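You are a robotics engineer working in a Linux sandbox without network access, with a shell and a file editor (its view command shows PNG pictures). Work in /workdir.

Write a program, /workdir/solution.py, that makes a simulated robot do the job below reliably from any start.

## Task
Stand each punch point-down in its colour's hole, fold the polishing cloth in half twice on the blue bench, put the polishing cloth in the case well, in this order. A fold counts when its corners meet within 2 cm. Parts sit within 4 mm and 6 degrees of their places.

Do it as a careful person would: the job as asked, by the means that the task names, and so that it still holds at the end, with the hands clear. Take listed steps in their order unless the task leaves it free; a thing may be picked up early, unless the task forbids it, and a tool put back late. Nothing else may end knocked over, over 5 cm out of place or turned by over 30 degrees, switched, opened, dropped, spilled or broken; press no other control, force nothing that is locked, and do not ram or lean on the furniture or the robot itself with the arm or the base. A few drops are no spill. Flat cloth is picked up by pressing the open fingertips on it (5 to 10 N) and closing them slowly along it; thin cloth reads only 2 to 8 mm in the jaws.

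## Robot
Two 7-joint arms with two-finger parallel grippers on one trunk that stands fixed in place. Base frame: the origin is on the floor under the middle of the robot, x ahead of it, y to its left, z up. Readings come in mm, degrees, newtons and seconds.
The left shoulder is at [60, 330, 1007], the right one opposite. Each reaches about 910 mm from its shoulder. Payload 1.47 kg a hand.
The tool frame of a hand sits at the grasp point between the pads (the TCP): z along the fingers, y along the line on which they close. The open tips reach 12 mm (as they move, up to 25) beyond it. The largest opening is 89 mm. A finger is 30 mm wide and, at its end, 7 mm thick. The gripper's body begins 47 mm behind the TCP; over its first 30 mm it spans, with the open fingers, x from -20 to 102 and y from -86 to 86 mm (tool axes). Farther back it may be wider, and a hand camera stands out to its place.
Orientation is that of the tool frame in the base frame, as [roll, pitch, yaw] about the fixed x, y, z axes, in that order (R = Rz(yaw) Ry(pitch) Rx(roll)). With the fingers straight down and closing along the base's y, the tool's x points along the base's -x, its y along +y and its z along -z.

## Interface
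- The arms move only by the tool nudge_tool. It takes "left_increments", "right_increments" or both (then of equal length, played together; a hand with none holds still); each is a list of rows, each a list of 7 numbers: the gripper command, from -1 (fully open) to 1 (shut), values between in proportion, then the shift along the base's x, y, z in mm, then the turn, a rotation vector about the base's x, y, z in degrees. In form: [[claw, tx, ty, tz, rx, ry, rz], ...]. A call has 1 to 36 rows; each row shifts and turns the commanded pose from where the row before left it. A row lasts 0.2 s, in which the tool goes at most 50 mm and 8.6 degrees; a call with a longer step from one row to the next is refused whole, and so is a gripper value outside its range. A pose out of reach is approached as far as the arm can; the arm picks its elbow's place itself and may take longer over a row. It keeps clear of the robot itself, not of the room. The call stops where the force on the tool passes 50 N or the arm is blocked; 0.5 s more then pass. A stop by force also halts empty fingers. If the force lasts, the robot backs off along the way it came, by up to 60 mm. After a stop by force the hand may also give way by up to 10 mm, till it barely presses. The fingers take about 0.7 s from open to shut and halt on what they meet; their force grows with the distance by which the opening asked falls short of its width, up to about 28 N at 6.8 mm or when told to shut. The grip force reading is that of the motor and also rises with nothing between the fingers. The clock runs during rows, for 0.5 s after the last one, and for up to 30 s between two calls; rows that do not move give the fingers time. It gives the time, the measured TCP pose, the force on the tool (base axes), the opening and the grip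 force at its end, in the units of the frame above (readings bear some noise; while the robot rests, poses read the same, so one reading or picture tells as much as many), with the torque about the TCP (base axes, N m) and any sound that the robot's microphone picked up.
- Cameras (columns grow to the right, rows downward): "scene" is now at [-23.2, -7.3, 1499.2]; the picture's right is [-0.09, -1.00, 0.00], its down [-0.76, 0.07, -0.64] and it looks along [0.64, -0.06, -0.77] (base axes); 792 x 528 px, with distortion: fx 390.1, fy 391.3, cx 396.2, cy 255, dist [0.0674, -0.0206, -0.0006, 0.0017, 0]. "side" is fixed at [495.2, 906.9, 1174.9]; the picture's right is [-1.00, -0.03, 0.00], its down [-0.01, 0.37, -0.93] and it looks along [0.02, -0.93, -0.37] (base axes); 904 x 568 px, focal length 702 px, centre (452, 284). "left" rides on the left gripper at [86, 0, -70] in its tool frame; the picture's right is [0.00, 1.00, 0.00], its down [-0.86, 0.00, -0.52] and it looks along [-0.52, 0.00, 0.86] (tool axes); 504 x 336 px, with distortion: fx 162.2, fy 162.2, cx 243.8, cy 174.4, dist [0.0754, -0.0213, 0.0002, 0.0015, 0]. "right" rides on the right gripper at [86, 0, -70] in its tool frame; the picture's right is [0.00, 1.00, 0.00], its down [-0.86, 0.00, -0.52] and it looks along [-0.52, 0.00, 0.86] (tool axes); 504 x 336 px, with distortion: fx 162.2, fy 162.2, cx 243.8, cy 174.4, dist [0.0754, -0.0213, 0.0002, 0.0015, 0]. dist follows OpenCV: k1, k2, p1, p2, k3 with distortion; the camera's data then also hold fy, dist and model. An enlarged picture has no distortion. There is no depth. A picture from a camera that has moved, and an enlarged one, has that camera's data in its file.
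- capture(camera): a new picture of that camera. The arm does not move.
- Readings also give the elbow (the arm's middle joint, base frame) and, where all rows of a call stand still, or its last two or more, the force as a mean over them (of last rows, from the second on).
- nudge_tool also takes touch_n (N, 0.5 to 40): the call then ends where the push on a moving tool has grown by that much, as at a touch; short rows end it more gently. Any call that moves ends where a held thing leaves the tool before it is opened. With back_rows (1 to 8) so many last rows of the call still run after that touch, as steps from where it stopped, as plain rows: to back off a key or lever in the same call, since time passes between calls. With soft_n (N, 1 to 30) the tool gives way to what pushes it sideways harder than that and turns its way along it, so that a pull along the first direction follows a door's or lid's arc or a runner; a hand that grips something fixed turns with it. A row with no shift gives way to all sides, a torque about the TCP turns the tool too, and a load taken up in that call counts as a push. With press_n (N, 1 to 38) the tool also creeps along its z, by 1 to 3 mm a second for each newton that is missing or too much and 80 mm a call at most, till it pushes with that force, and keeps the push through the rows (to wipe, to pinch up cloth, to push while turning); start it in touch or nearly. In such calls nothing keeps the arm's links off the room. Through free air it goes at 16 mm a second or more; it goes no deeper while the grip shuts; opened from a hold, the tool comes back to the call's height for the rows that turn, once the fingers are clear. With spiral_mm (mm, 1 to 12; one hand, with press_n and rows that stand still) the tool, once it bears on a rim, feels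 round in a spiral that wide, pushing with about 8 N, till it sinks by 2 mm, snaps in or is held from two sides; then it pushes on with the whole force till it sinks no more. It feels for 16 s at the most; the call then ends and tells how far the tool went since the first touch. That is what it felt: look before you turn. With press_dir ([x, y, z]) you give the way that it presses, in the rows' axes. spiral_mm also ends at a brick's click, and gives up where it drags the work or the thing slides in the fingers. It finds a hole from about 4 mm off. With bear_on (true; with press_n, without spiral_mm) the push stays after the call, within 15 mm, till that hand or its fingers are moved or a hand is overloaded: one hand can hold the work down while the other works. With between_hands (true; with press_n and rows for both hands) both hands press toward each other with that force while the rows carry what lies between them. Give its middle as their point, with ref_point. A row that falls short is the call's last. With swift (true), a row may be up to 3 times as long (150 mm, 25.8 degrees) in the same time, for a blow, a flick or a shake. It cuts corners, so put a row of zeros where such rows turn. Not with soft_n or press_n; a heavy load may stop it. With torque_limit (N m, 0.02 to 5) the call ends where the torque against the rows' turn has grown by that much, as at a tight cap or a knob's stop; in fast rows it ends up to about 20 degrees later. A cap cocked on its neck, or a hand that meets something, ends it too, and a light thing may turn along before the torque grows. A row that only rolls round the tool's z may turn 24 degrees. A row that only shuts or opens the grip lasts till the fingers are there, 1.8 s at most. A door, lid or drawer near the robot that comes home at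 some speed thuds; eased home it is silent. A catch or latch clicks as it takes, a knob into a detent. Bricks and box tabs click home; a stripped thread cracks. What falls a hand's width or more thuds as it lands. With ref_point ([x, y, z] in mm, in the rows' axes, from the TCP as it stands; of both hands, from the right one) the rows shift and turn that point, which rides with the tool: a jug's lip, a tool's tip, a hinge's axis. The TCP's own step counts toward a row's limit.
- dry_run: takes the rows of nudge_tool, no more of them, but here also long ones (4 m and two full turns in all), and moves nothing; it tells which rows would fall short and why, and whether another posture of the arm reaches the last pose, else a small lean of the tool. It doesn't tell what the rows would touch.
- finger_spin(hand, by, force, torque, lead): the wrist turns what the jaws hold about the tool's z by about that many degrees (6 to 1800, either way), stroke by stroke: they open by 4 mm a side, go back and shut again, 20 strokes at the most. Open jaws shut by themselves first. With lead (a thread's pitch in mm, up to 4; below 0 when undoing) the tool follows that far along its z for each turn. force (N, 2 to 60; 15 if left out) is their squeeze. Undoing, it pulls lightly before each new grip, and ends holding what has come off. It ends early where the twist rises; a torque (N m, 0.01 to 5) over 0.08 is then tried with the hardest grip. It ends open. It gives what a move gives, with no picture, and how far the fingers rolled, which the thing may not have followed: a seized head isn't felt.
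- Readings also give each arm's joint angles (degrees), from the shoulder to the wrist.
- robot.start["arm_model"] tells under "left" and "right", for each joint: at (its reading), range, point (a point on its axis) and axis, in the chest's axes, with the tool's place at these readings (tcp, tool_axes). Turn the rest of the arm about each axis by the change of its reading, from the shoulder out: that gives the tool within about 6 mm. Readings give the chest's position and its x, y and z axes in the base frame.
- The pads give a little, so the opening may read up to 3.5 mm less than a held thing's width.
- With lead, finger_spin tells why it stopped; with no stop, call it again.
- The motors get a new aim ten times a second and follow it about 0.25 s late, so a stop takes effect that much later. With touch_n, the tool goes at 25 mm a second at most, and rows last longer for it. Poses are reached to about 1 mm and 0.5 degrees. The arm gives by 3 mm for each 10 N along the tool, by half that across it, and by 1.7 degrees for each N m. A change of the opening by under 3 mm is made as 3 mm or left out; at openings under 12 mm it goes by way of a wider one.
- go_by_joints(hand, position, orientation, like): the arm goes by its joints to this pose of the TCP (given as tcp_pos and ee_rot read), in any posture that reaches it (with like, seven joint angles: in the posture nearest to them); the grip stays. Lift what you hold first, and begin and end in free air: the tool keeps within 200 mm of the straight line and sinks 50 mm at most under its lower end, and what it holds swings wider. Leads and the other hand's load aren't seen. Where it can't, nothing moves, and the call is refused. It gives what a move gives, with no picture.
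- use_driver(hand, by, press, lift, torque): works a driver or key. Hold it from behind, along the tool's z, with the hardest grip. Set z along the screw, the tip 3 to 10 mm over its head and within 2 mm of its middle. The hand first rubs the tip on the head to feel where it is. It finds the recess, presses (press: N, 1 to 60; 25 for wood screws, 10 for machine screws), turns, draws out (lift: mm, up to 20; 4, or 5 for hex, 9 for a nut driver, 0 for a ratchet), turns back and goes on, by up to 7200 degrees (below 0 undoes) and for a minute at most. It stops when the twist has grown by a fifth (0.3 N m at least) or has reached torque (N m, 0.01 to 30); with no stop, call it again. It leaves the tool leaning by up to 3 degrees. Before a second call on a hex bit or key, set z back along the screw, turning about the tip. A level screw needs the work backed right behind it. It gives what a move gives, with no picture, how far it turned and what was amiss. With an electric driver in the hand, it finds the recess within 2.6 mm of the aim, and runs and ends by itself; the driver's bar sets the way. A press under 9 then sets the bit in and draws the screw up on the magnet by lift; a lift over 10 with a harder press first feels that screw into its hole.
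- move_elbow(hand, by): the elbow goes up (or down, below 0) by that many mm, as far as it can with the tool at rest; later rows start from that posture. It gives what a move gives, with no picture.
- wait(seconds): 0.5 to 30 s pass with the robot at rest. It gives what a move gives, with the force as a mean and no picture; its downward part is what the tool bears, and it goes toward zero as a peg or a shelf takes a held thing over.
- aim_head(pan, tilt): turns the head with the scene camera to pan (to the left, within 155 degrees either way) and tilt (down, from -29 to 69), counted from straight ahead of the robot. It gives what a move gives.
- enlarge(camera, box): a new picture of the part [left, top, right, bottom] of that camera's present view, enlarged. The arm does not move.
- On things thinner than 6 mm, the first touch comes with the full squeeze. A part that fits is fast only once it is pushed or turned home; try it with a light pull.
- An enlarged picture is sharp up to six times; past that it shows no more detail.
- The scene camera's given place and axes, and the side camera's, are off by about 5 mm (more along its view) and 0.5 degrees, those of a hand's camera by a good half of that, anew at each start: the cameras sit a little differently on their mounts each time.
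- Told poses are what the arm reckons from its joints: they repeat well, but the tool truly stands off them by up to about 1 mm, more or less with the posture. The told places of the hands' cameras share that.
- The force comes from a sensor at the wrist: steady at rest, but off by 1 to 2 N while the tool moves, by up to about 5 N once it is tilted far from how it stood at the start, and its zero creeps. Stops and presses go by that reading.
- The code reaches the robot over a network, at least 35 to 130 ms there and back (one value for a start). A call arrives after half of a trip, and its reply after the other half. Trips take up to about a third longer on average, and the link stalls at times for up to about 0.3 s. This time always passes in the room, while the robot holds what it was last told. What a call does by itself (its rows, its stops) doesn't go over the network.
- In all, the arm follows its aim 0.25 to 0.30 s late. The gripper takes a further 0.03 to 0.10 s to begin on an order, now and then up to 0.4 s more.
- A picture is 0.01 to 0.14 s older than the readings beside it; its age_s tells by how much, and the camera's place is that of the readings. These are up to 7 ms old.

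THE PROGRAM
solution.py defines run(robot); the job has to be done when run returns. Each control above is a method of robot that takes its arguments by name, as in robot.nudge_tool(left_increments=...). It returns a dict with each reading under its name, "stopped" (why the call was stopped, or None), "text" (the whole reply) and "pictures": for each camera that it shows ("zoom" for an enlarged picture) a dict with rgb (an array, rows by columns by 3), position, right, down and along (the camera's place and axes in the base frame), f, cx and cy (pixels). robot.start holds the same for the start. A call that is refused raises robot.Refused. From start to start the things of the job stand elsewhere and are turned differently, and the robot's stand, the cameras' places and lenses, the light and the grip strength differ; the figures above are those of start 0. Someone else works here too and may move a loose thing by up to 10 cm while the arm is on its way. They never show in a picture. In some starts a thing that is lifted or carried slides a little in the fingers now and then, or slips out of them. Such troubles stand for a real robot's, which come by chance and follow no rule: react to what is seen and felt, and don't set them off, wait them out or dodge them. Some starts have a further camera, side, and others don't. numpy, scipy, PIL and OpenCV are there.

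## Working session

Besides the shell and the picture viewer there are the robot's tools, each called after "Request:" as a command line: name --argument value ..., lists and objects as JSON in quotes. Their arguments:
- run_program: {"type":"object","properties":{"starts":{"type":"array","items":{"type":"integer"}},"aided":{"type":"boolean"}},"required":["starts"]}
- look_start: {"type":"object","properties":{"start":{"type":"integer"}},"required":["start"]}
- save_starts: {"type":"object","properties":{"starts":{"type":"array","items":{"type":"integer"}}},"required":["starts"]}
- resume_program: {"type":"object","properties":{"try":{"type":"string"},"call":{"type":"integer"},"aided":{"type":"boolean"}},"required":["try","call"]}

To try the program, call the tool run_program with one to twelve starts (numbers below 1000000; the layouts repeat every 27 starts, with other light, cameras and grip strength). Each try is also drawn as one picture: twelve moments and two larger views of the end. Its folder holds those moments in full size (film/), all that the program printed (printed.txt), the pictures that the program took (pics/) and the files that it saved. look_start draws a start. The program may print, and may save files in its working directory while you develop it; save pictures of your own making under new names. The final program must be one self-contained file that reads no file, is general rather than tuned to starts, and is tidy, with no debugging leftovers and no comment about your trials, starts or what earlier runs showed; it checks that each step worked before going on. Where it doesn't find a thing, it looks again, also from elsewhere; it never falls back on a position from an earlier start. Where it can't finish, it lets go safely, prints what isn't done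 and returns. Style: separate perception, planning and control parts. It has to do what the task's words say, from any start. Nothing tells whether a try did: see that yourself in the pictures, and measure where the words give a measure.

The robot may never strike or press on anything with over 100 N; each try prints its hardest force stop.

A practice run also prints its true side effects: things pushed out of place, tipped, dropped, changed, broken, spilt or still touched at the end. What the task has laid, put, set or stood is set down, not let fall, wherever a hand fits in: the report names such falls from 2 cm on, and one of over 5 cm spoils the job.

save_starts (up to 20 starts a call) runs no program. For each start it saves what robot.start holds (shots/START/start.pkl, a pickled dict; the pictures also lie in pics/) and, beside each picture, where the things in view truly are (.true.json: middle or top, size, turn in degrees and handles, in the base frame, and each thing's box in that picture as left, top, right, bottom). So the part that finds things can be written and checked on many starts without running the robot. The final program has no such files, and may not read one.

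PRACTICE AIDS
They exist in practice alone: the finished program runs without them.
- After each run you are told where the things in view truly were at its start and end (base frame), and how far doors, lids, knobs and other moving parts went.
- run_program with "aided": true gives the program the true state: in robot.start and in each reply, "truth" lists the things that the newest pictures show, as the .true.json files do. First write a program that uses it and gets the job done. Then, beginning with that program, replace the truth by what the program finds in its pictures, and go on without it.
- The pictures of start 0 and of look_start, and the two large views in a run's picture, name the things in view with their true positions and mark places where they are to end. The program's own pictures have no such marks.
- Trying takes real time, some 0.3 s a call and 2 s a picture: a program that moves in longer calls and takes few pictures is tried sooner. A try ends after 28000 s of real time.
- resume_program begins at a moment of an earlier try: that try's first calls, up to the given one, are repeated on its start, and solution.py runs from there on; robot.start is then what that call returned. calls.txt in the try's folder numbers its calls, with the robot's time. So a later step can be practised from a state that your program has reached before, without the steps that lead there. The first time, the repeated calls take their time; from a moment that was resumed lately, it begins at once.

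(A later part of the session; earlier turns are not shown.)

View /workdir/v/sheet0.png

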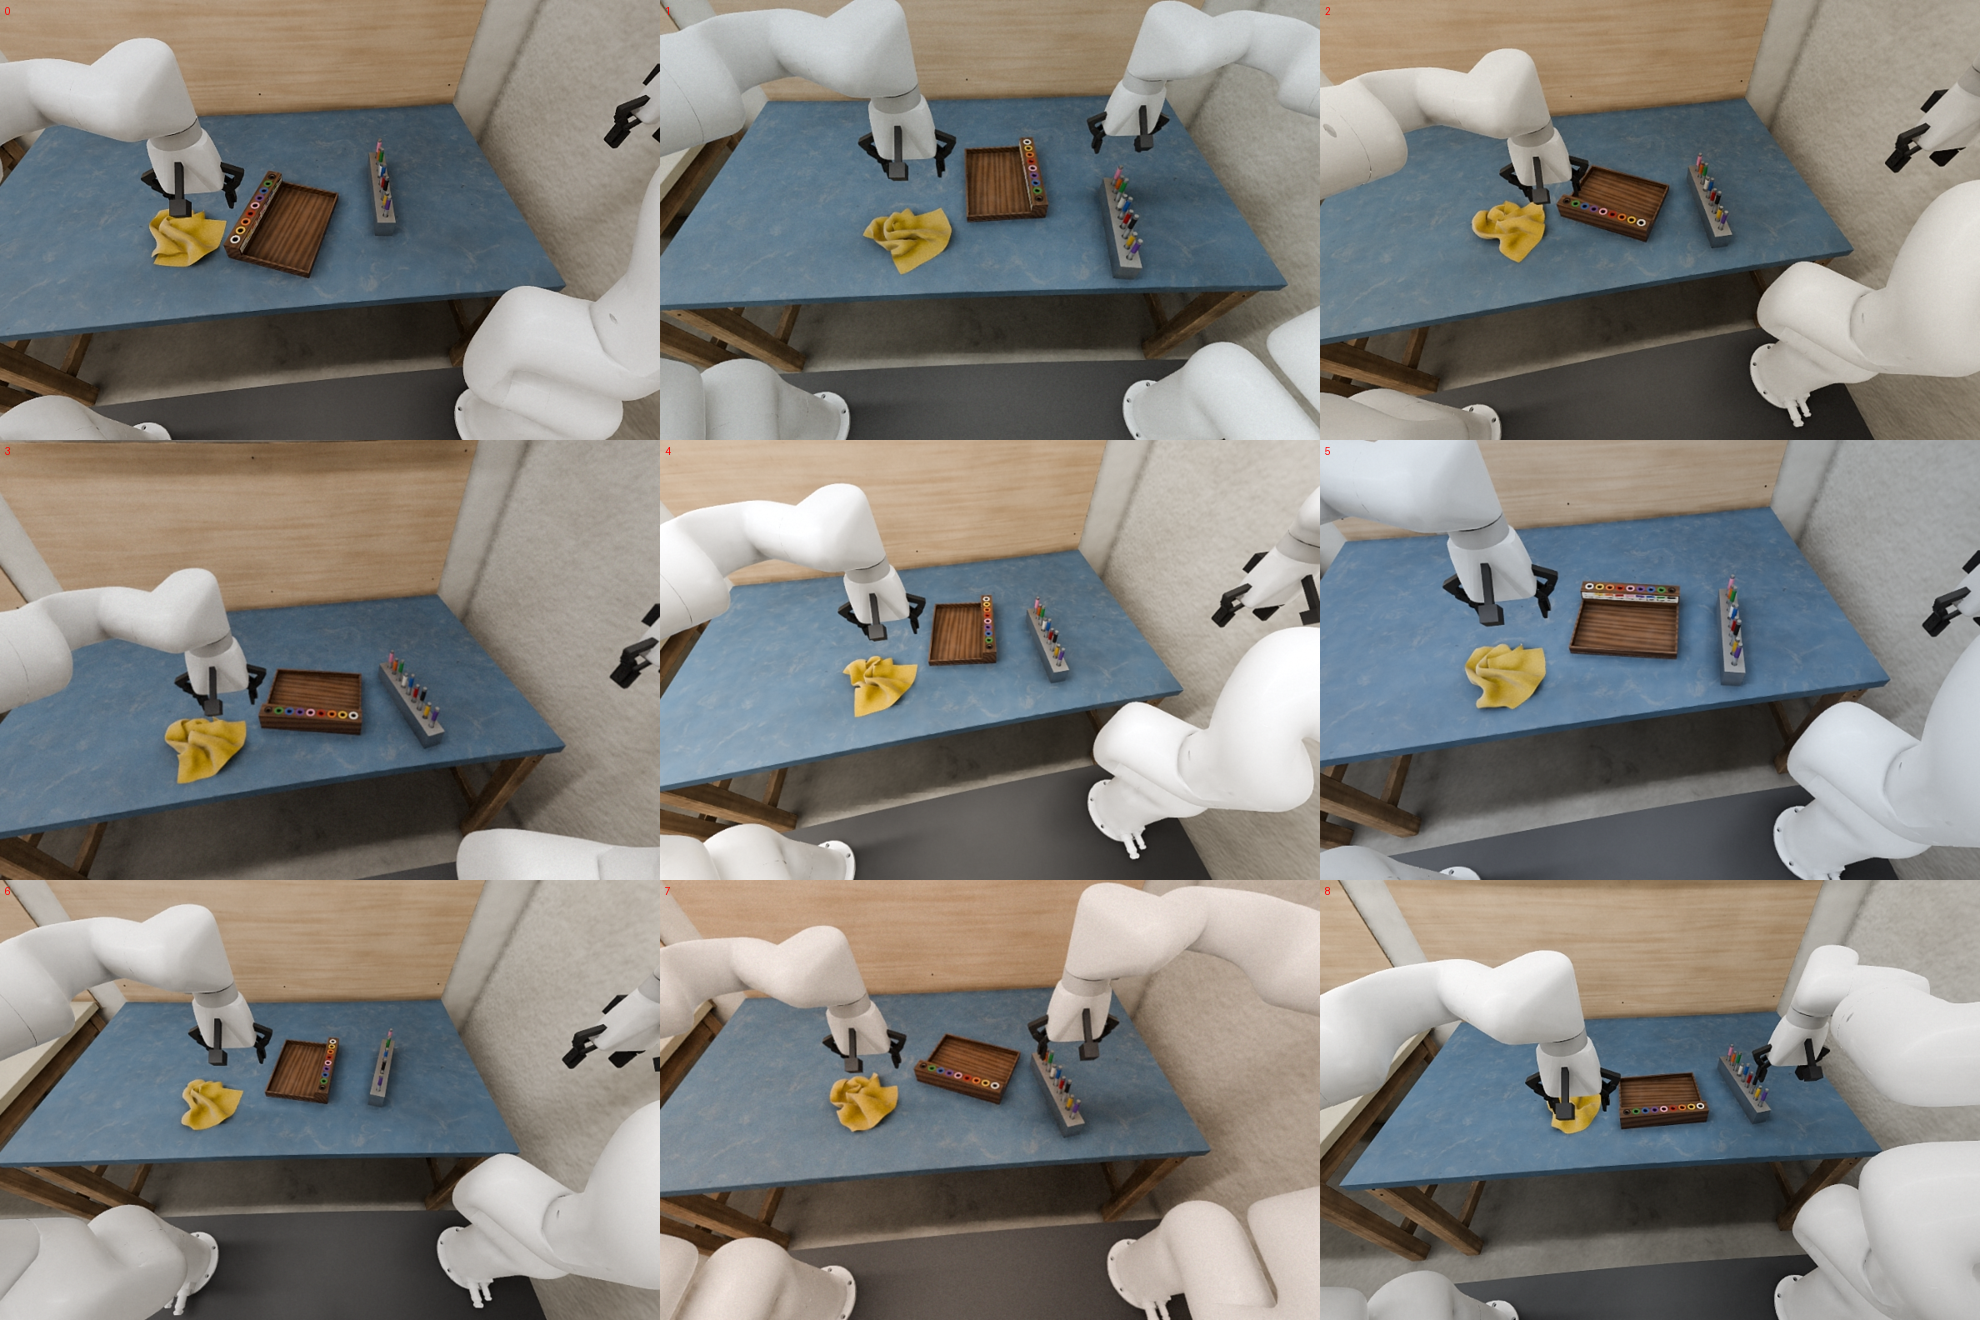

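View /workdir/v/sheet1.png

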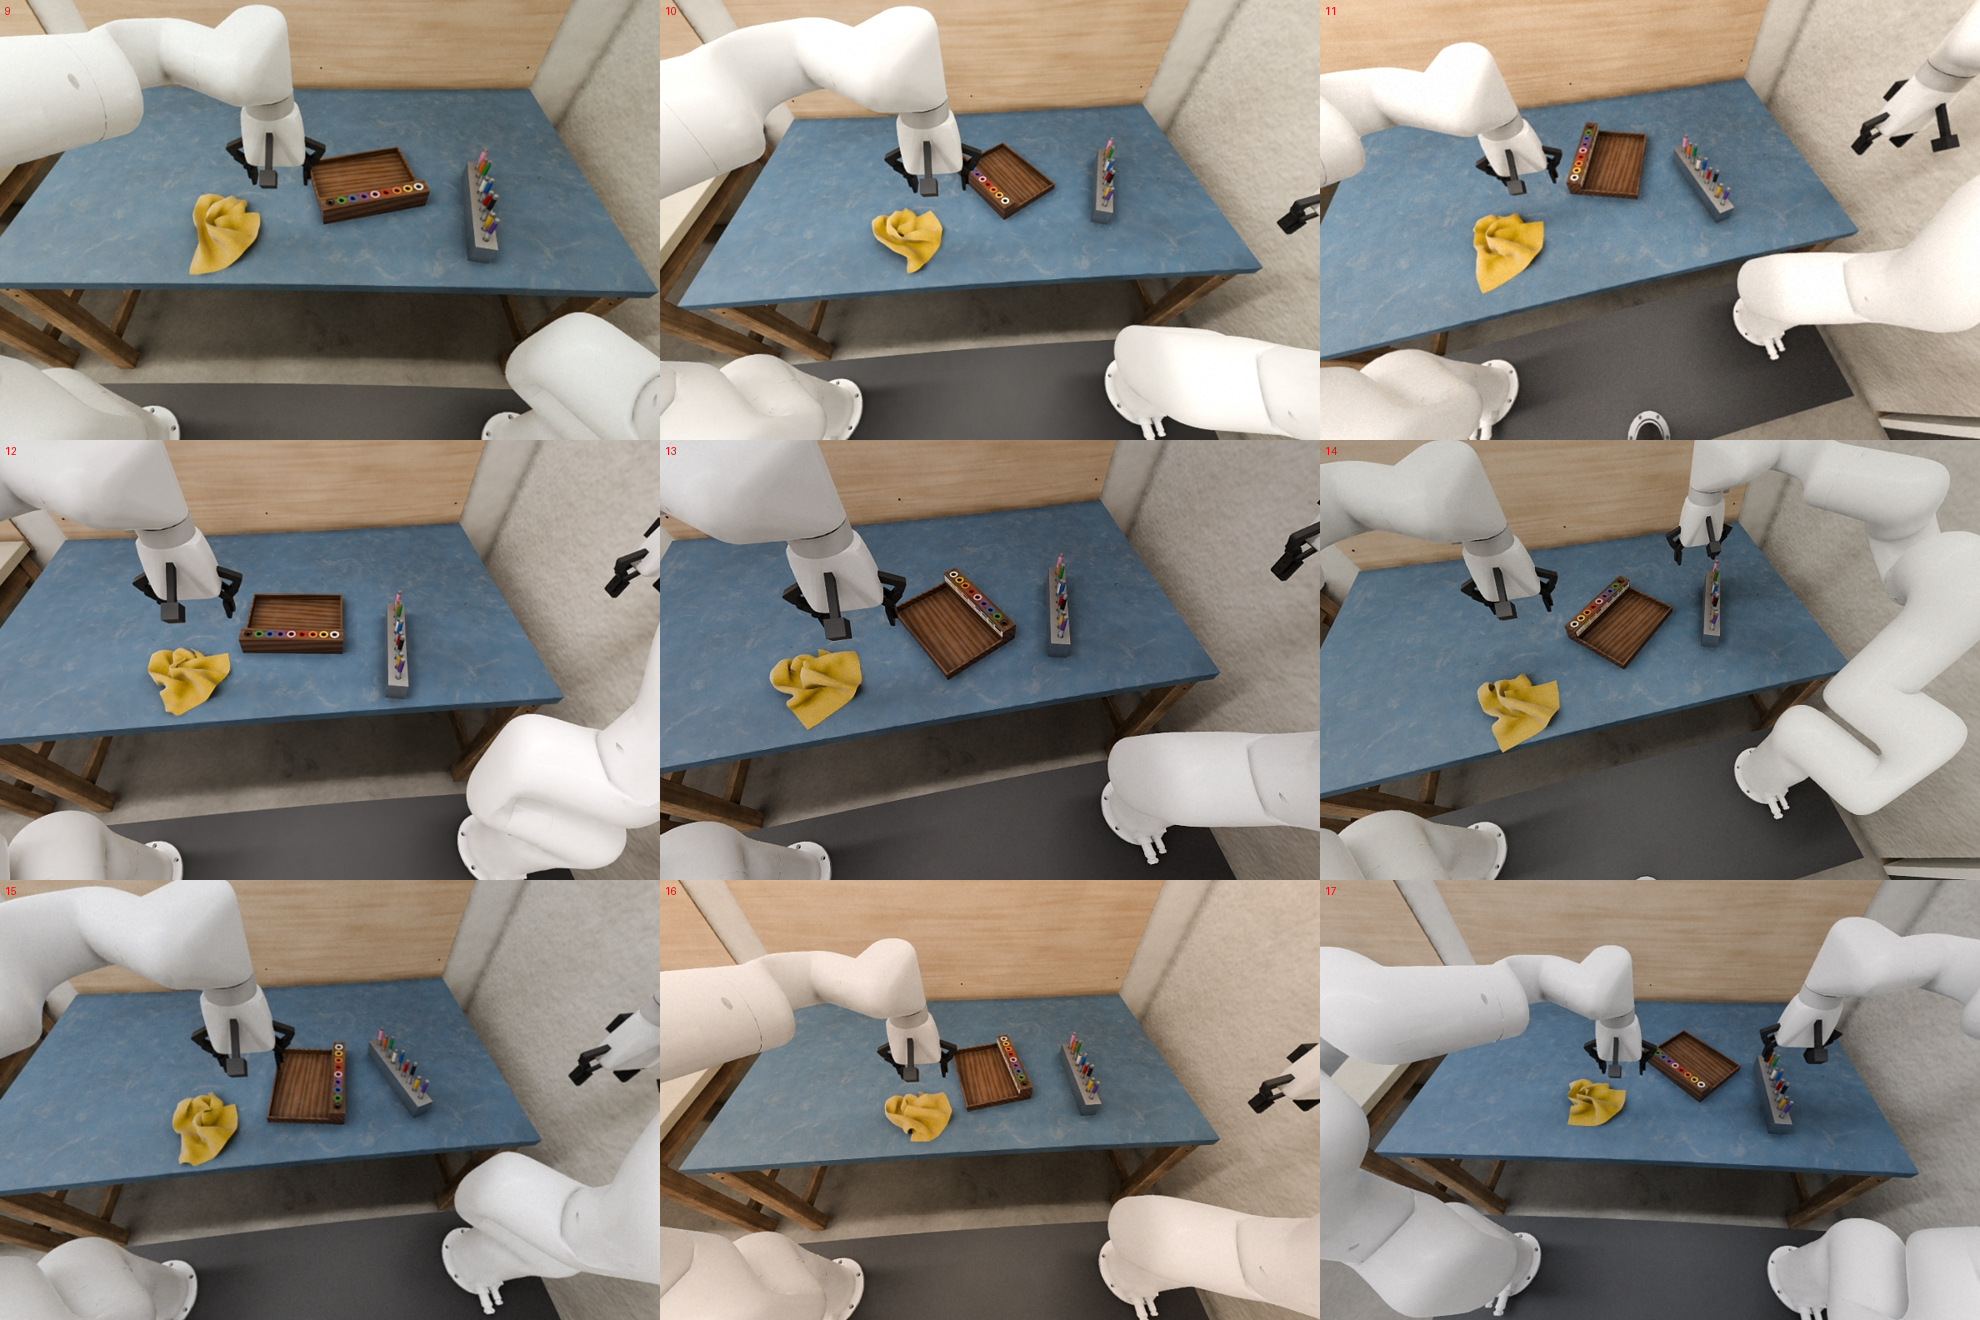

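View /workdir/v/sheet2.png

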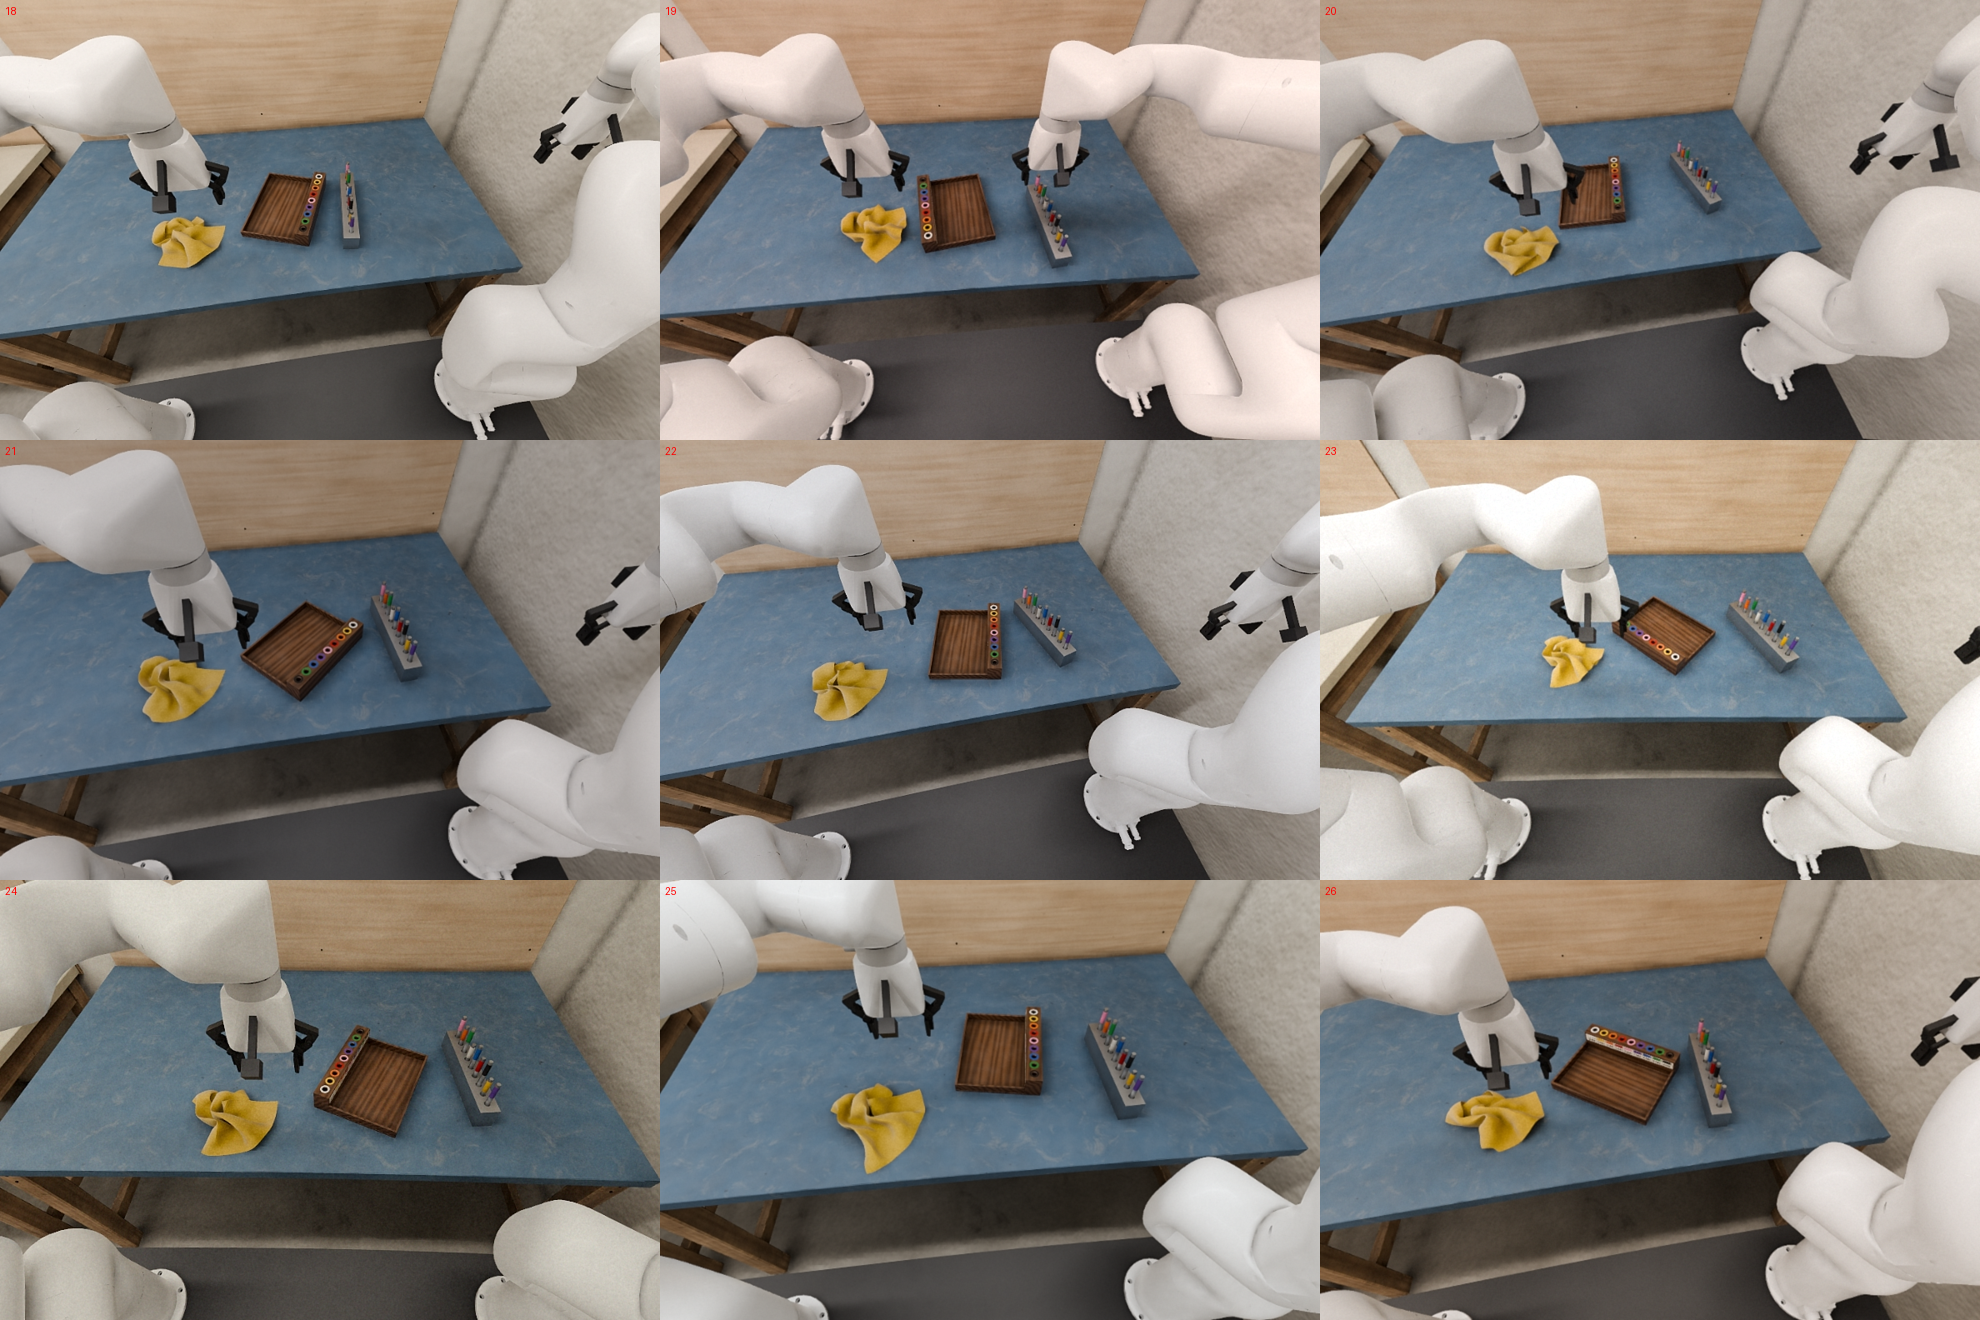

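```bash
cd /workdir; mkdir -p dev; cat > dev/base.py <<'E'
import numpy as np, cv2, time, pickle, json
from scipy.spatial.transform import Rotation as Rot

def rot_of(rpy): return Rot.from_euler('xyz', rpy, degrees=True).as_matrix()
def down(yaw=0.0, pitch=0.0):
    """fingers down; yaw 0: tool x along -x. pitch>0: fingers lean towards tool -x"""
    R0=np.diag([-1.0,1.0,-1.0])
    return Rot.from_euler('z',yaw,degrees=True).as_matrix()@R0@Rot.from_euler('y',-pitch,degrees=True).as_matrix()
def project(cam,P):
    P=np.atleast_2d(P)-cam['position']
    z=P@cam['along']; x=P@cam['right']/z; y=P@cam['down']/z
    if cam.get('dist') is not None:
        k1,k2,p1,p2,k3=cam['dist']; r=x*x+y*y; g=1+k1*r+k2*r*r+k3*r**3
        x,y=x*g+2*p1*x*y+p2*(r+2*x*x), y*g+p1*(r+2*y*y)+2*p2*x*y
    return np.stack([cam['f']*x+cam['cx'],cam.get('fy',cam['f'])*y+cam['cy']],-1)
class Bot:
    def __init__(s,robot):
        s.r=robot; s.last=robot.start; s.grip={h:(1-2*robot.start[h+'_gripper_width']/89.0) for h in('left','right')}
        s.grip={h:float(np.clip(v,-1,1)) for h,v in s.grip.items()}
        s.n=0
    def pos(s,h): return np.array(s.last[h+'_tcp_pos'],float)
    def rot(s,h): return rot_of(s.last[h+'_ee_rot'])
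    def rows(s,h,p,R,n=None,step=45,g=None):
        d=np.array(p,float)-s.pos(h); rv=Rot.from_matrix((s.rot(h) if R is None else R)@s.rot(h).T).as_rotvec(degrees=True)
        if n is None: n=int(max(1,np.ceil(np.linalg.norm(d)/step),np.ceil(np.linalg.norm(rv)/8)))
        if g is not None: s.grip[h]=g
        return [[s.grip[h],*map(float,d/n),*map(float,rv/n)]]*n
    def nudge(s,**k):
        t=time.time(); s.last=s.r.nudge_tool(**k); 
        if s.last['stopped']: print('STOPPED',s.last['stopped'])
        return s.last
    def go(s,h,p,R=None,step=45,g=None,**k):
        rows=s.rows(h,p,R,step=step,g=g)
        for i in range(0,len(rows),36):
            s.nudge(**{h+'_increments':rows[i:i+36]},**k)
            if s.last['stopped']: break
        return s.last
    def hold(s,h,g,n=1,**k):
        s.grip[h]=g; return s.nudge(**{h+'_increments':[[g,0,0,0,0,0,0]]*n},**k)
    def cap(s,c): 
        r=s.r.capture(camera=c); s.last=r; return r['pictures'][c]
    def zoom(s,c,box):
        r=s.r.enlarge(camera=c,box=[int(b) for b in box]); s.last=r; return r['pictures']['zoom']
    def zoom_at(s,c,cam,P,half):
        u,v=project(cam,P)[0]; return s.zoom(c,[u-half*1.5,v-half,u+half*1.5,v+half])
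    def show(s,h,tag=''):
        L=s.last; print(tag,L['time_s'],h,L[h+'_tcp_pos'],L[h+'_ee_rot'],'F',L[h+'_contact_force'],'w',L[h+'_gripper_width'],L[h+'_finger_force'])
def truth(rep): return {t['name']:t for t in rep['truth']}
E
cat > dev/e1.py <<'E'
def run(robot):
    b=Bot(robot); T=truth(robot.start); t0=time.time()
    print([m for m in dir(robot) if not m.startswith('_')])
    cam=robot.start['pictures']['scene']
    case=np.array(T['gift case']['centre']); rack=np.array(T['blue grip punch']['centre']); cl=np.array(T['polishing cloth']['centre'])
    r=b.go('left',[350,500,1050],down(0)); print(r['text'], r.keys(), r.get('pictures',{}).keys()); print(time.time()-t0)
    z=b.zoom_at('scene',cam,case,60); print({k:(v if k!='rgb' else v.shape) for k,v in z.items()},time.time()-t0)
    b.zoom_at('scene',cam,rack,55)
    b.zoom_at('scene',cam,cl,55); print(time.time()-t0)
    b.go('right',[rack[0],rack[1]-60,1000],down(0))
    b.go('right',[rack[0],rack[1]-60,980],down(90)); b.show('right')
    c=b.cap('right'); 
    z=b.zoom_at('right',c,rack,80); print({k:(v if k!='rgb' else v.shape) for k,v in z.items()},time.time()-t0)
    b.go('right',[case[0],case[1],980],down(90)); b.show('right')
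    c=b.cap('right'); z=b.zoom_at('right',c,case,100)
    print(time.time()-t0)
E
cat dev/base.py dev/e1.py > solution.py
```

```text
(no output)
```

Request:
run_program --starts '[5]' --aided true

```text
start 5: the program crashed; ended at 2 s after 4 calls; force stops 0; side effects: none; picture: runs/003_start5/film.png
truly, at the start (base frame, mm): gift case middle [673.0, -53.0, 771.0], turned -103.0 degrees; white grip punch middle [599.0, -333.0, 802.0], turned -103.0 degrees; yellow grip punch middle [478.0, -305.0, 804.0], turned -103.0 degrees; orange grip punch middle [659.0, -347.0, 806.0], turned -103.0 degrees; red grip punch middle [539.0, -319.0, 808.0], turned -103.0 degrees; pink grip punch middle [690.0, -354.0, 810.0], turned -103.0 degrees; purple grip punch middle [448.0, -298.0, 812.0], turned -103.0 degrees; blue grip punch middle [569.0, -326.0, 814.0], turned -103.0 degrees; green grip punch middle [629.0, -340.0, 816.0], turned -103.0 degrees; black grip punch middle [508.0, -312.0, 818.0], turned -103.0 degrees; polishing cloth middle [555.0, 295.0, 756.0], its own corners [[577.0, 334.0, 741.0], [636.0, 249.0, 757.0], [625.0, 195.0, 741.0], [484.0, 318.0, 742.0]], 35% lying open; blue bench top [805.0, 100.0, 740.0], turned -90.0 degrees; case well top [655.0, -49.0, 746.0], turned -103.0 degrees
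truly, at the end (base frame, mm): gift case middle [673.0, -53.0, 771.0], turned -103.0 degrees; white grip punch middle [599.0, -333.0, 802.0], turned -103.0 degrees; yellow grip punch middle [478.0, -305.0, 804.0], turned -103.0 degrees; orange grip punch middle [659.0, -347.0, 806.0], turned -103.0 degrees; red grip punch middle [539.0, -319.0, 808.0], turned -103.0 degrees; pink grip punch middle [690.0, -354.0, 810.0], turned -103.0 degrees; purple grip punch middle [448.0, -298.0, 812.0], turned -103.0 degrees; blue grip punch middle [569.0, -326.0, 814.0], turned -103.0 degrees; green grip punch middle [629.0, -340.0, 816.0], turned -103.0 degrees; black grip punch middle [508.0, -312.0, 818.0], turned -103.0 degrees; polishing cloth middle [555.0, 295.0, 756.0], its own corners [[577.0, 334.0, 741.0], [636.0, 249.0, 757.0], [625.0, 195.0, 741.0], [484.0, 318.0, 742.0]], 35% lying open; blue bench top [805.0, 100.0, 740.0], turned -90.0 degrees; case well top [655.0, -49.0, 746.0], turned -103.0 degrees
['Refused', 'start']
time_s: 2.2
left_tcp_pos: [349.4, 498.9, 1049.4]
left_ee_rot: [-179.9, 0.1, 180.0]
left_contact_force: [-0.3, -0.3, -0.1]
left_moment: [0.05, -0.03, 0.0]
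left_gripper_width: 88.9
left_finger_force: 0.1
left_joint angles: [45.7, -54.9, -48.5, 126.7, -37.8, 95.0, -171.3]
left_elbow: [-65.0, 515.0, 1204.1]
right_tcp_pos: [326.1, -629.3, 1019.9]
right_ee_rot: [180.0, 0.0, -179.9]
right_contact_force: [0.0, -0.2, -0.3]
right_moment: [0.03, 0.01, 0.0]
right_gripper_width: 88.9
right_finger_force: 0.0
right_joint angles: [-56.5, -15.0, 7.4, 123.7, 2.0, 71.3, 129.8]
right_elbow: [51.1, -304.9, 1302.8]
left joints allow a turn about the tool's z of: [40.0, -360.0]
chest position: [0.1, -0.1, 1007.2]
chest axes: [[1.0, 0.0, 0.0001], [0.0, 1.0, 0.0001], [-0.0001, -0.0001, 1.0]]
head pan, tilt: [-9.5, 51.8] dict_keys(['stopped', 'text', 'time_s', 'left_tcp_pos', 'left_ee_rot', 'left_contact_force', 'left_moment', 'left_gripper_width', 'left_finger_force', 'left_joint angles', 'left_elbow', 'right_tcp_pos', 'right_ee_rot', 'right_contact_force', 'right_moment', 'right_gripper_width', 'right_finger_force', 'right_joint angles', 'right_elbow', "left joints allow a turn about the tool's z of", 'chest position', 'chest axes', 'head pan, tilt', 'truth', 'pictures']) dict_keys([])
6.692970037460327
{'position': array([ -25.6,  -12.7, 1496.9]), 'right': array([-0.1648, -0.9863,  0.    ]), 'down': array([-0.7752,  0.1295, -0.6183]), 'along': array([ 0.6098, -0.1019, -0.786 ]), 'f': 1803.7, 'cx': 532.1, 'cy': 440.4, 'age_s': 0.02, 'rgb': (524, 792, 3)} 10.3755784034729
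13.159765005111694
Traceback (most recent call last):
  File "solution.py", line 58, in run
    b.go('right',[rack[0],rack[1]-60,1000],down(0))
    ~~~~^^^^^^^^^^^^^^^^^^^^^^^^^^^^^^^^^^^^^^^^^^^
  File "solution.py", line 33, in go
    rows=s.rows(h,p,R,step=step,g=g)
  File "solution.py", line 24, in rows
    d=np.array(p,float)-s.pos(h); rv=Rot.from_matrix((s.rot(h) if R is None else R)@s.rot(h).T).as_rotvec(degrees=True)
                        ~~~~~^^^
  File "solution.py", line 21, in pos
    def pos(s,h): return np.array(s.last[h+'_tcp_pos'],float)
                                  ~~~~~~^^^^^^^^^^^^^^
KeyError: 'right_tcp_pos'
```

```bash
cd /workdir; sed -i "s/r=s.r.capture(camera=c); s.last=r;/r=s.r.capture(camera=c); s.shot=r;/; s/for b in box\]); s.last=r;/for b in box]); s.shot=r;/" dev/base.py; cat dev/base.py dev/e1.py > solution.py; ls runs/003_start5 runs/003_start5/*; cat runs/003_start5/calls.txt
```

```text
runs/003_start5/calls.txt
runs/003_start5/film.png
runs/003_start5/printed.txt
runs/003_start5/solution.py

runs/003_start5:
calls.txt
film
film.png
pics
printed.txt
solution.py

runs/003_start5/film:
00_0s.png
01_0s.png
02_0s.png
03_0s.png
04_0s.png
05_0s.png
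06_2s.png
07_2s.png
08_2s.png
09_2s.png
10_2s.png
11_2s.png

runs/003_start5/pics:
000_left.json
000_left.png
000_right.json
000_right.png
000_scene.json
000_scene.png
000_side.json
000_side.png
002_zoom.json
002_zoom.png
003_zoom.json
003_zoom.png
004_zoom.json
004_zoom.png
1 2.2 s nudge_tool
2 2.3 s enlarge
3 2.4 s enlarge
4 2.4 s enlarge
```

Request:
run_program --starts '[5]' --aided true

```text
start 5: the program ran to its end; ended at 12 s after 11 calls; force stops 0; side effects: none; picture: runs/004_start5/film.png
truly, at the start (base frame, mm): gift case middle [673.0, -53.0, 771.0], turned -103.0 degrees; white grip punch middle [599.0, -333.0, 802.0], turned -103.0 degrees; yellow grip punch middle [478.0, -305.0, 804.0], turned -103.0 degrees; orange grip punch middle [659.0, -347.0, 806.0], turned -103.0 degrees; red grip punch middle [539.0, -319.0, 808.0], turned -103.0 degrees; pink grip punch middle [690.0, -354.0, 810.0], turned -103.0 degrees; purple grip punch middle [448.0, -298.0, 812.0], turned -103.0 degrees; blue grip punch middle [569.0, -326.0, 814.0], turned -103.0 degrees; green grip punch middle [629.0, -340.0, 816.0], turned -103.0 degrees; black grip punch middle [508.0, -312.0, 818.0], turned -103.0 degrees; polishing cloth middle [555.0, 295.0, 756.0], its own corners [[577.0, 334.0, 741.0], [636.0, 249.0, 757.0], [625.0, 195.0, 741.0], [484.0, 318.0, 742.0]], 35% lying open; blue bench top [805.0, 100.0, 740.0], turned -90.0 degrees; case well top [655.0, -49.0, 746.0], turned -103.0 degrees
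truly, at the end (base frame, mm): gift case middle [673.0, -53.0, 771.0], turned -103.0 degrees; white grip punch middle [599.0, -333.0, 802.0], turned -103.0 degrees; yellow grip punch middle [478.0, -305.0, 804.0], turned -103.0 degrees; orange grip punch middle [659.0, -347.0, 806.0], turned -103.0 degrees; red grip punch middle [539.0, -319.0, 808.0], turned -103.0 degrees; pink grip punch middle [690.0, -354.0, 810.0], turned -103.0 degrees; purple grip punch middle [448.0, -298.0, 812.0], turned -103.0 degrees; blue grip punch middle [569.0, -326.0, 814.0], turned -103.0 degrees; green grip punch middle [629.0, -340.0, 816.0], turned -103.0 degrees; black grip punch middle [508.0, -312.0, 818.0], turned -103.0 degrees; polishing cloth middle [555.0, 295.0, 756.0], its own corners [[577.0, 334.0, 741.0], [636.0, 249.0, 757.0], [625.0, 195.0, 741.0], [484.0, 318.0, 742.0]], 35% lying open; blue bench top [805.0, 100.0, 740.0], turned -90.0 degrees; case well top [655.0, -49.0, 746.0], turned -103.0 degrees; tempering block middle [569.0, -326.0, 771.0], turned -13.0 degrees
['Refused', 'start']
time_s: 3.0
left_tcp_pos: [350.8, 498.4, 1050.5]
left_ee_rot: [179.8, 0.0, -179.9]
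left_contact_force: [0.1, 0.2, 0.3]
left_moment: [-0.03, 0.02, 0.0]
left_gripper_width: 88.9
left_finger_force: 0.2
left_joint angles: [45.8, -54.4, -48.4, 126.5, -37.7, 95.0, -171.2]
left_elbow: [-64.1, 514.0, 1206.1]
right_tcp_pos: [326.1, -629.3, 1019.8]
right_ee_rot: [180.0, 0.0, -179.9]
right_contact_force: [0.0, -0.1, 0.1]
right_moment: [0.02, 0.0, 0.0]
right_gripper_width: 88.9
right_finger_force: 0.0
right_joint angles: [-56.5, -15.1, 7.3, 123.7, 2.0, 71.2, 129.8]
right_elbow: [51.1, -304.9, 1302.8]
left joints allow a turn about the tool's z of: [40.0, -360.0]
chest position: [0.1, -0.0, 1007.2]
chest axes: [[1.0, 0.0, 0.0], [0.0, 1.0, 0.0], [0.0, 0.0, 1.0]]
head pan, tilt: [-9.5, 51.8] dict_keys(['stopped', 'text', 'time_s', 'left_tcp_pos', 'left_ee_rot', 'left_contact_force', 'left_moment', 'left_gripper_width', 'left_finger_force', 'left_joint angles', 'left_elbow', 'right_tcp_pos', 'right_ee_rot', 'right_contact_force', 'right_moment', 'right_gripper_width', 'right_finger_force', 'right_joint angles', 'right_elbow', "left joints allow a turn about the tool's z of", 'chest position', 'chest axes', 'head pan, tilt', 'truth', 'pictures']) dict_keys([])
12.107308626174927
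{'position': array([ -25.6,  -12.7, 1496.9]), 'right': array([-0.1648, -0.9863,  0.    ]), 'down': array([-0.7752,  0.1295, -0.6183]), 'along': array([ 0.6098, -0.1019, -0.786 ]), 'f': 1803.7, 'cx': 532.1, 'cy': 440.4, 'age_s': 0.031, 'rgb': (524, 792, 3)} 14.573509693145752
17.981470584869385
 9.4 right [568.5, -386.6, 981.0] [179.8, 0.0, -90.3] F [0.2, 0.0, 0.0] w 88.9 0.0
{'position': array([ 569. , -472.5, 1051.7]), 'right': array([-1.    ,  0.0031,  0.0034]), 'down': array([0.0045, 0.8561, 0.5168]), 'along': array([-0.0012,  0.5168, -0.8561]), 'f': 341.8, 'cx': 254.1, 'cy': 164.6, 'age_s': 0.036, 'rgb': (332, 504, 3)} 41.255141258239746
 11.8 right [672.6, -51.8, 978.8] [-179.9, -0.2, -89.8] F [0.1, 0.1, -0.3] w 88.9 0.1
52.91210174560547
```

```bash
cd /workdir; cat > dev/m.py <<'E'
#!/usr/bin/env python3
"""montage: m.py out cols width files..."""
import sys
from PIL import Image, ImageDraw
out,cols,w=sys.argv[1],int(sys.argv[2]),int(sys.argv[3]); fs=sys.argv[4:]
ims=[Image.open(f).convert('RGB') for f in fs]
ims=[i.resize((w,int(i.height*w/i.width)),Image.LANCZOS) for i in ims]
h=max(i.height for i in ims); rows=(len(ims)+cols-1)//cols
W=Image.new('RGB',(w*cols,h*rows))
for k,(i,f) in enumerate(zip(ims,fs)):
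    d=ImageDraw.Draw(i); t='/'.join(f.split('/')[-3:]).replace('/pics','').replace('.png',''); d.rectangle([0,0,6*len(t)+6,12],fill=0); d.text((3,0),t,fill=(255,255,0))
    W.paste(i,(w*(k%cols),h*(k//cols)))
W.save(out)
E
chmod +x dev/m.py; ls runs/004_start5/pics; cat runs/004_start5/calls.txt; P=runs/004_start5/pics; dev/m.py v/a.png 2 792 $P/002_zoom.png $P/003_zoom.png $P/004_zoom.png $P/0{07,08,10,11}_*.png
```

```text
000_left.json
000_left.png
000_right.json
000_right.png
000_scene.json
000_scene.png
000_side.json
000_side.png
002_zoom.json
002_zoom.png
003_zoom.json
003_zoom.png
004_zoom.json
004_zoom.png
008_right.json
008_right.png
009_zoom.json
009_zoom.png
012_right.json
012_right.png
013_zoom.json
013_zoom.png
1 3.0 s nudge_tool
2 3.1 s enlarge
3 3.1 s enlarge
4 3.2 s enlarge
5 6.4 s nudge_tool
6 9.4 s nudge_tool
7 9.4 s capture
8 9.5 s enlarge
9 11.8 s nudge_tool
10 11.9 s capture
11 11.9 s enlargeTraceback (most recent call last):
  File "/workdir/dev/m.py", line 6, in <module>
    ims=[Image.open(f).convert('RGB') for f in fs]
         ~~~~~~~~~~^^^
    fp = builtins.open(filename, "rb")
FileNotFoundError: [Errno 2] No such file or directory: 'runs/004_start5/pics/007_*.png'
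```

View /workdir/v/a.png

```text
The path /workdir/v/a.png does not exist. Please provide a valid path.
```

```bash
cd /workdir; P=runs/004_start5/pics; dev/m.py v/a.png 2 792 $P/002_zoom.png $P/003_zoom.png $P/004_zoom.png $P/009_zoom.png $P/012_right.png $P/013_zoom.png
```

```text
(no output)
```

View /workdir/v/a.png

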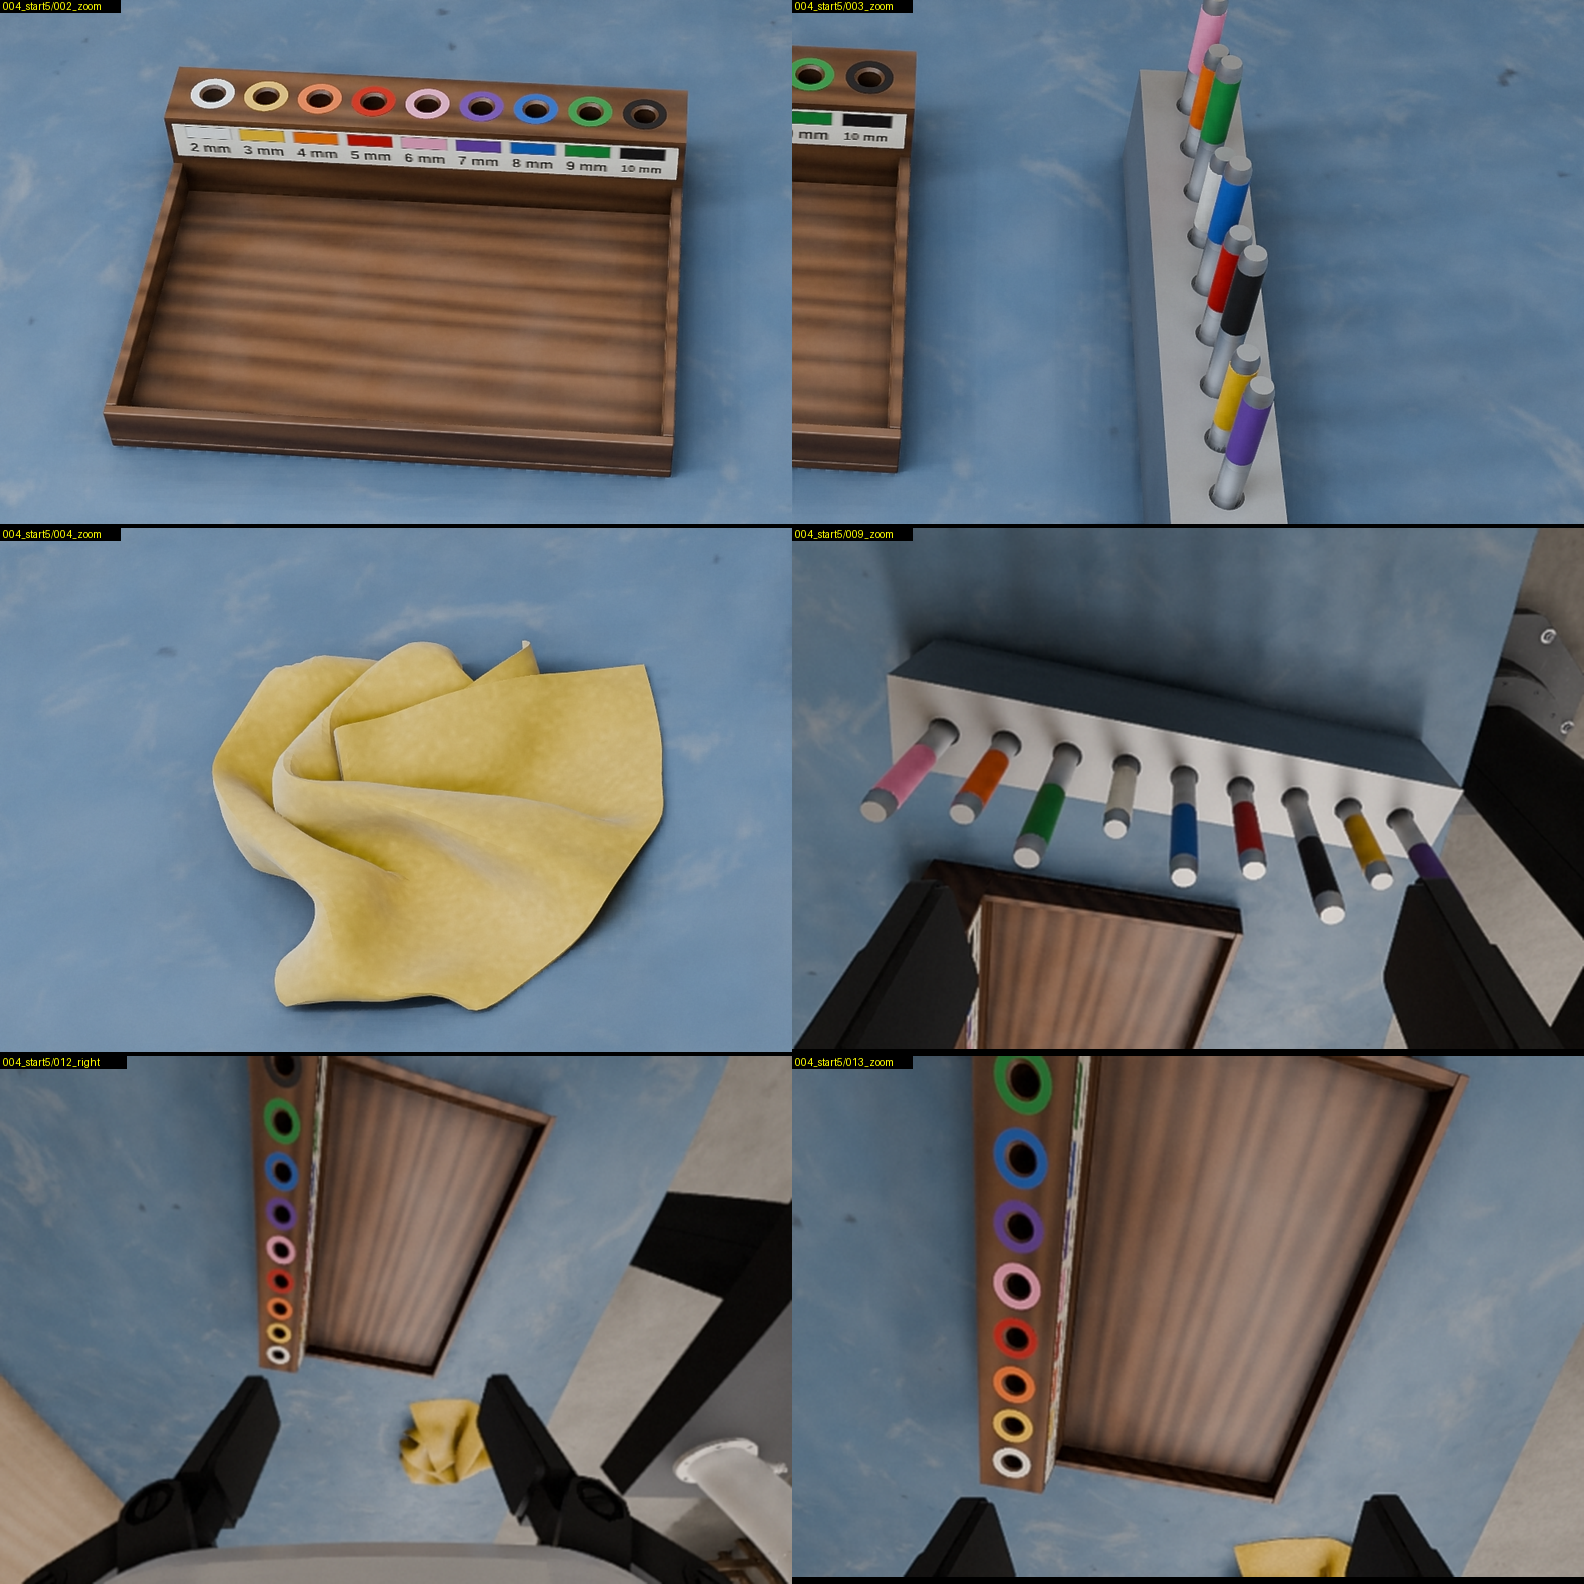

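```bash
cd /workdir; which gcc cc g++ clang tcc; python3 -c "import numba" ; python3 -m pip list 2>/dev/null | head -40; cat > dev/e2.py <<'E'
Z=740.0
def cloth_truth(b):
    t=[t for t in b.shot['truth'] if t['name']=='polishing cloth']
    return t[0] if t else None
def look(b,P,half=90):
    z=b.zoom_at('scene',b.scene,P,half); t=cloth_truth(b)
    if t: print('   cloth',t['own_corners'],t['lies_open'],t['top_z'])
    return t
def gcmd(w): return float(np.clip(1-2*w/89.0,-1,1))
def pinch(b,p,yaw,w=40,press=6):
    b.go('left',[p[0],p[1],Z+45],down(yaw),g=gcmd(w)); b.show('left','above')
    b.go('left',[p[0],p[1],Z+10],down(yaw),step=5,touch_n=3); b.show('left','touch')
    n=6
    rows=[[gcmd(w*(1-(i+1)/n)),0,0,0,0,0,0] for i in range(n)]+[[1,0,0,0,0,0,0]]
    b.grip['left']=1; r=b.nudge(left_increments=rows,press_n=press); b.show('left','pinched')
def run(robot):
    b=Bot(robot); T=truth(robot.start); t0=time.time(); b.scene=robot.start['pictures']['scene']
    c=T['polishing cloth']; K=np.array(c['own_corners']); mid=np.array(c['centre'])
    k=K[3]; d=(mid-k)[:2]; d/=np.linalg.norm(d); p=k[:2]+d*30
    yaw=(np.degrees(np.arctan2(d[1],d[0]))+90)%180-90
    b.go('left',[p[0],p[1],900],down(yaw),g=gcmd(40)); print('t',time.time()-t0)
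    pinch(b,p,yaw); print('t',time.time()-t0)
    b.cap('left'); b.cap('side')
    b.go('left',[p[0],p[1],850],down(yaw),step=30); b.show('left'); b.cap('left'); b.cap('side')
    b.go('left',[600,430,1200],down(yaw),step=30); b.show('left'); print('t',time.time()-t0)
    b.cap('side');  print(cloth_truth(b)); b.cap('scene'); print(cloth_truth(b))
    b.go('left',[720,560,1170],down(0),step=40)
    b.go('left',[430,360,790],down(0),step=30); b.cap('side'); print(cloth_truth(b))
    b.go('left',[430,360,770],down(0),step=30); b.hold('left',gcmd(40),2)
    b.go('left',[430,360,1050],down(0)); b.cap('side'); b.cap('left'); print(cloth_truth(b)); print('t',time.time()-t0)
E
cat dev/base.py dev/e2.py > solution.py
```

```text
which: no gcc in (/usr/local/sbin:/usr/local/bin:/usr/sbin:/usr/bin:/sbin:/bin)
which: no cc in (/usr/local/sbin:/usr/local/bin:/usr/sbin:/usr/bin:/sbin:/bin)
which: no g++ in (/usr/local/sbin:/usr/local/bin:/usr/sbin:/usr/bin:/sbin:/bin)
which: no clang in (/usr/local/sbin:/usr/local/bin:/usr/sbin:/usr/bin:/sbin:/bin)
which: no tcc in (/usr/local/sbin:/usr/local/bin:/usr/sbin:/usr/bin:/sbin:/bin)
Traceback (most recent call last):
  File "<string>", line 1, in <module>
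    import numba
ModuleNotFoundError: No module named 'numba'
```

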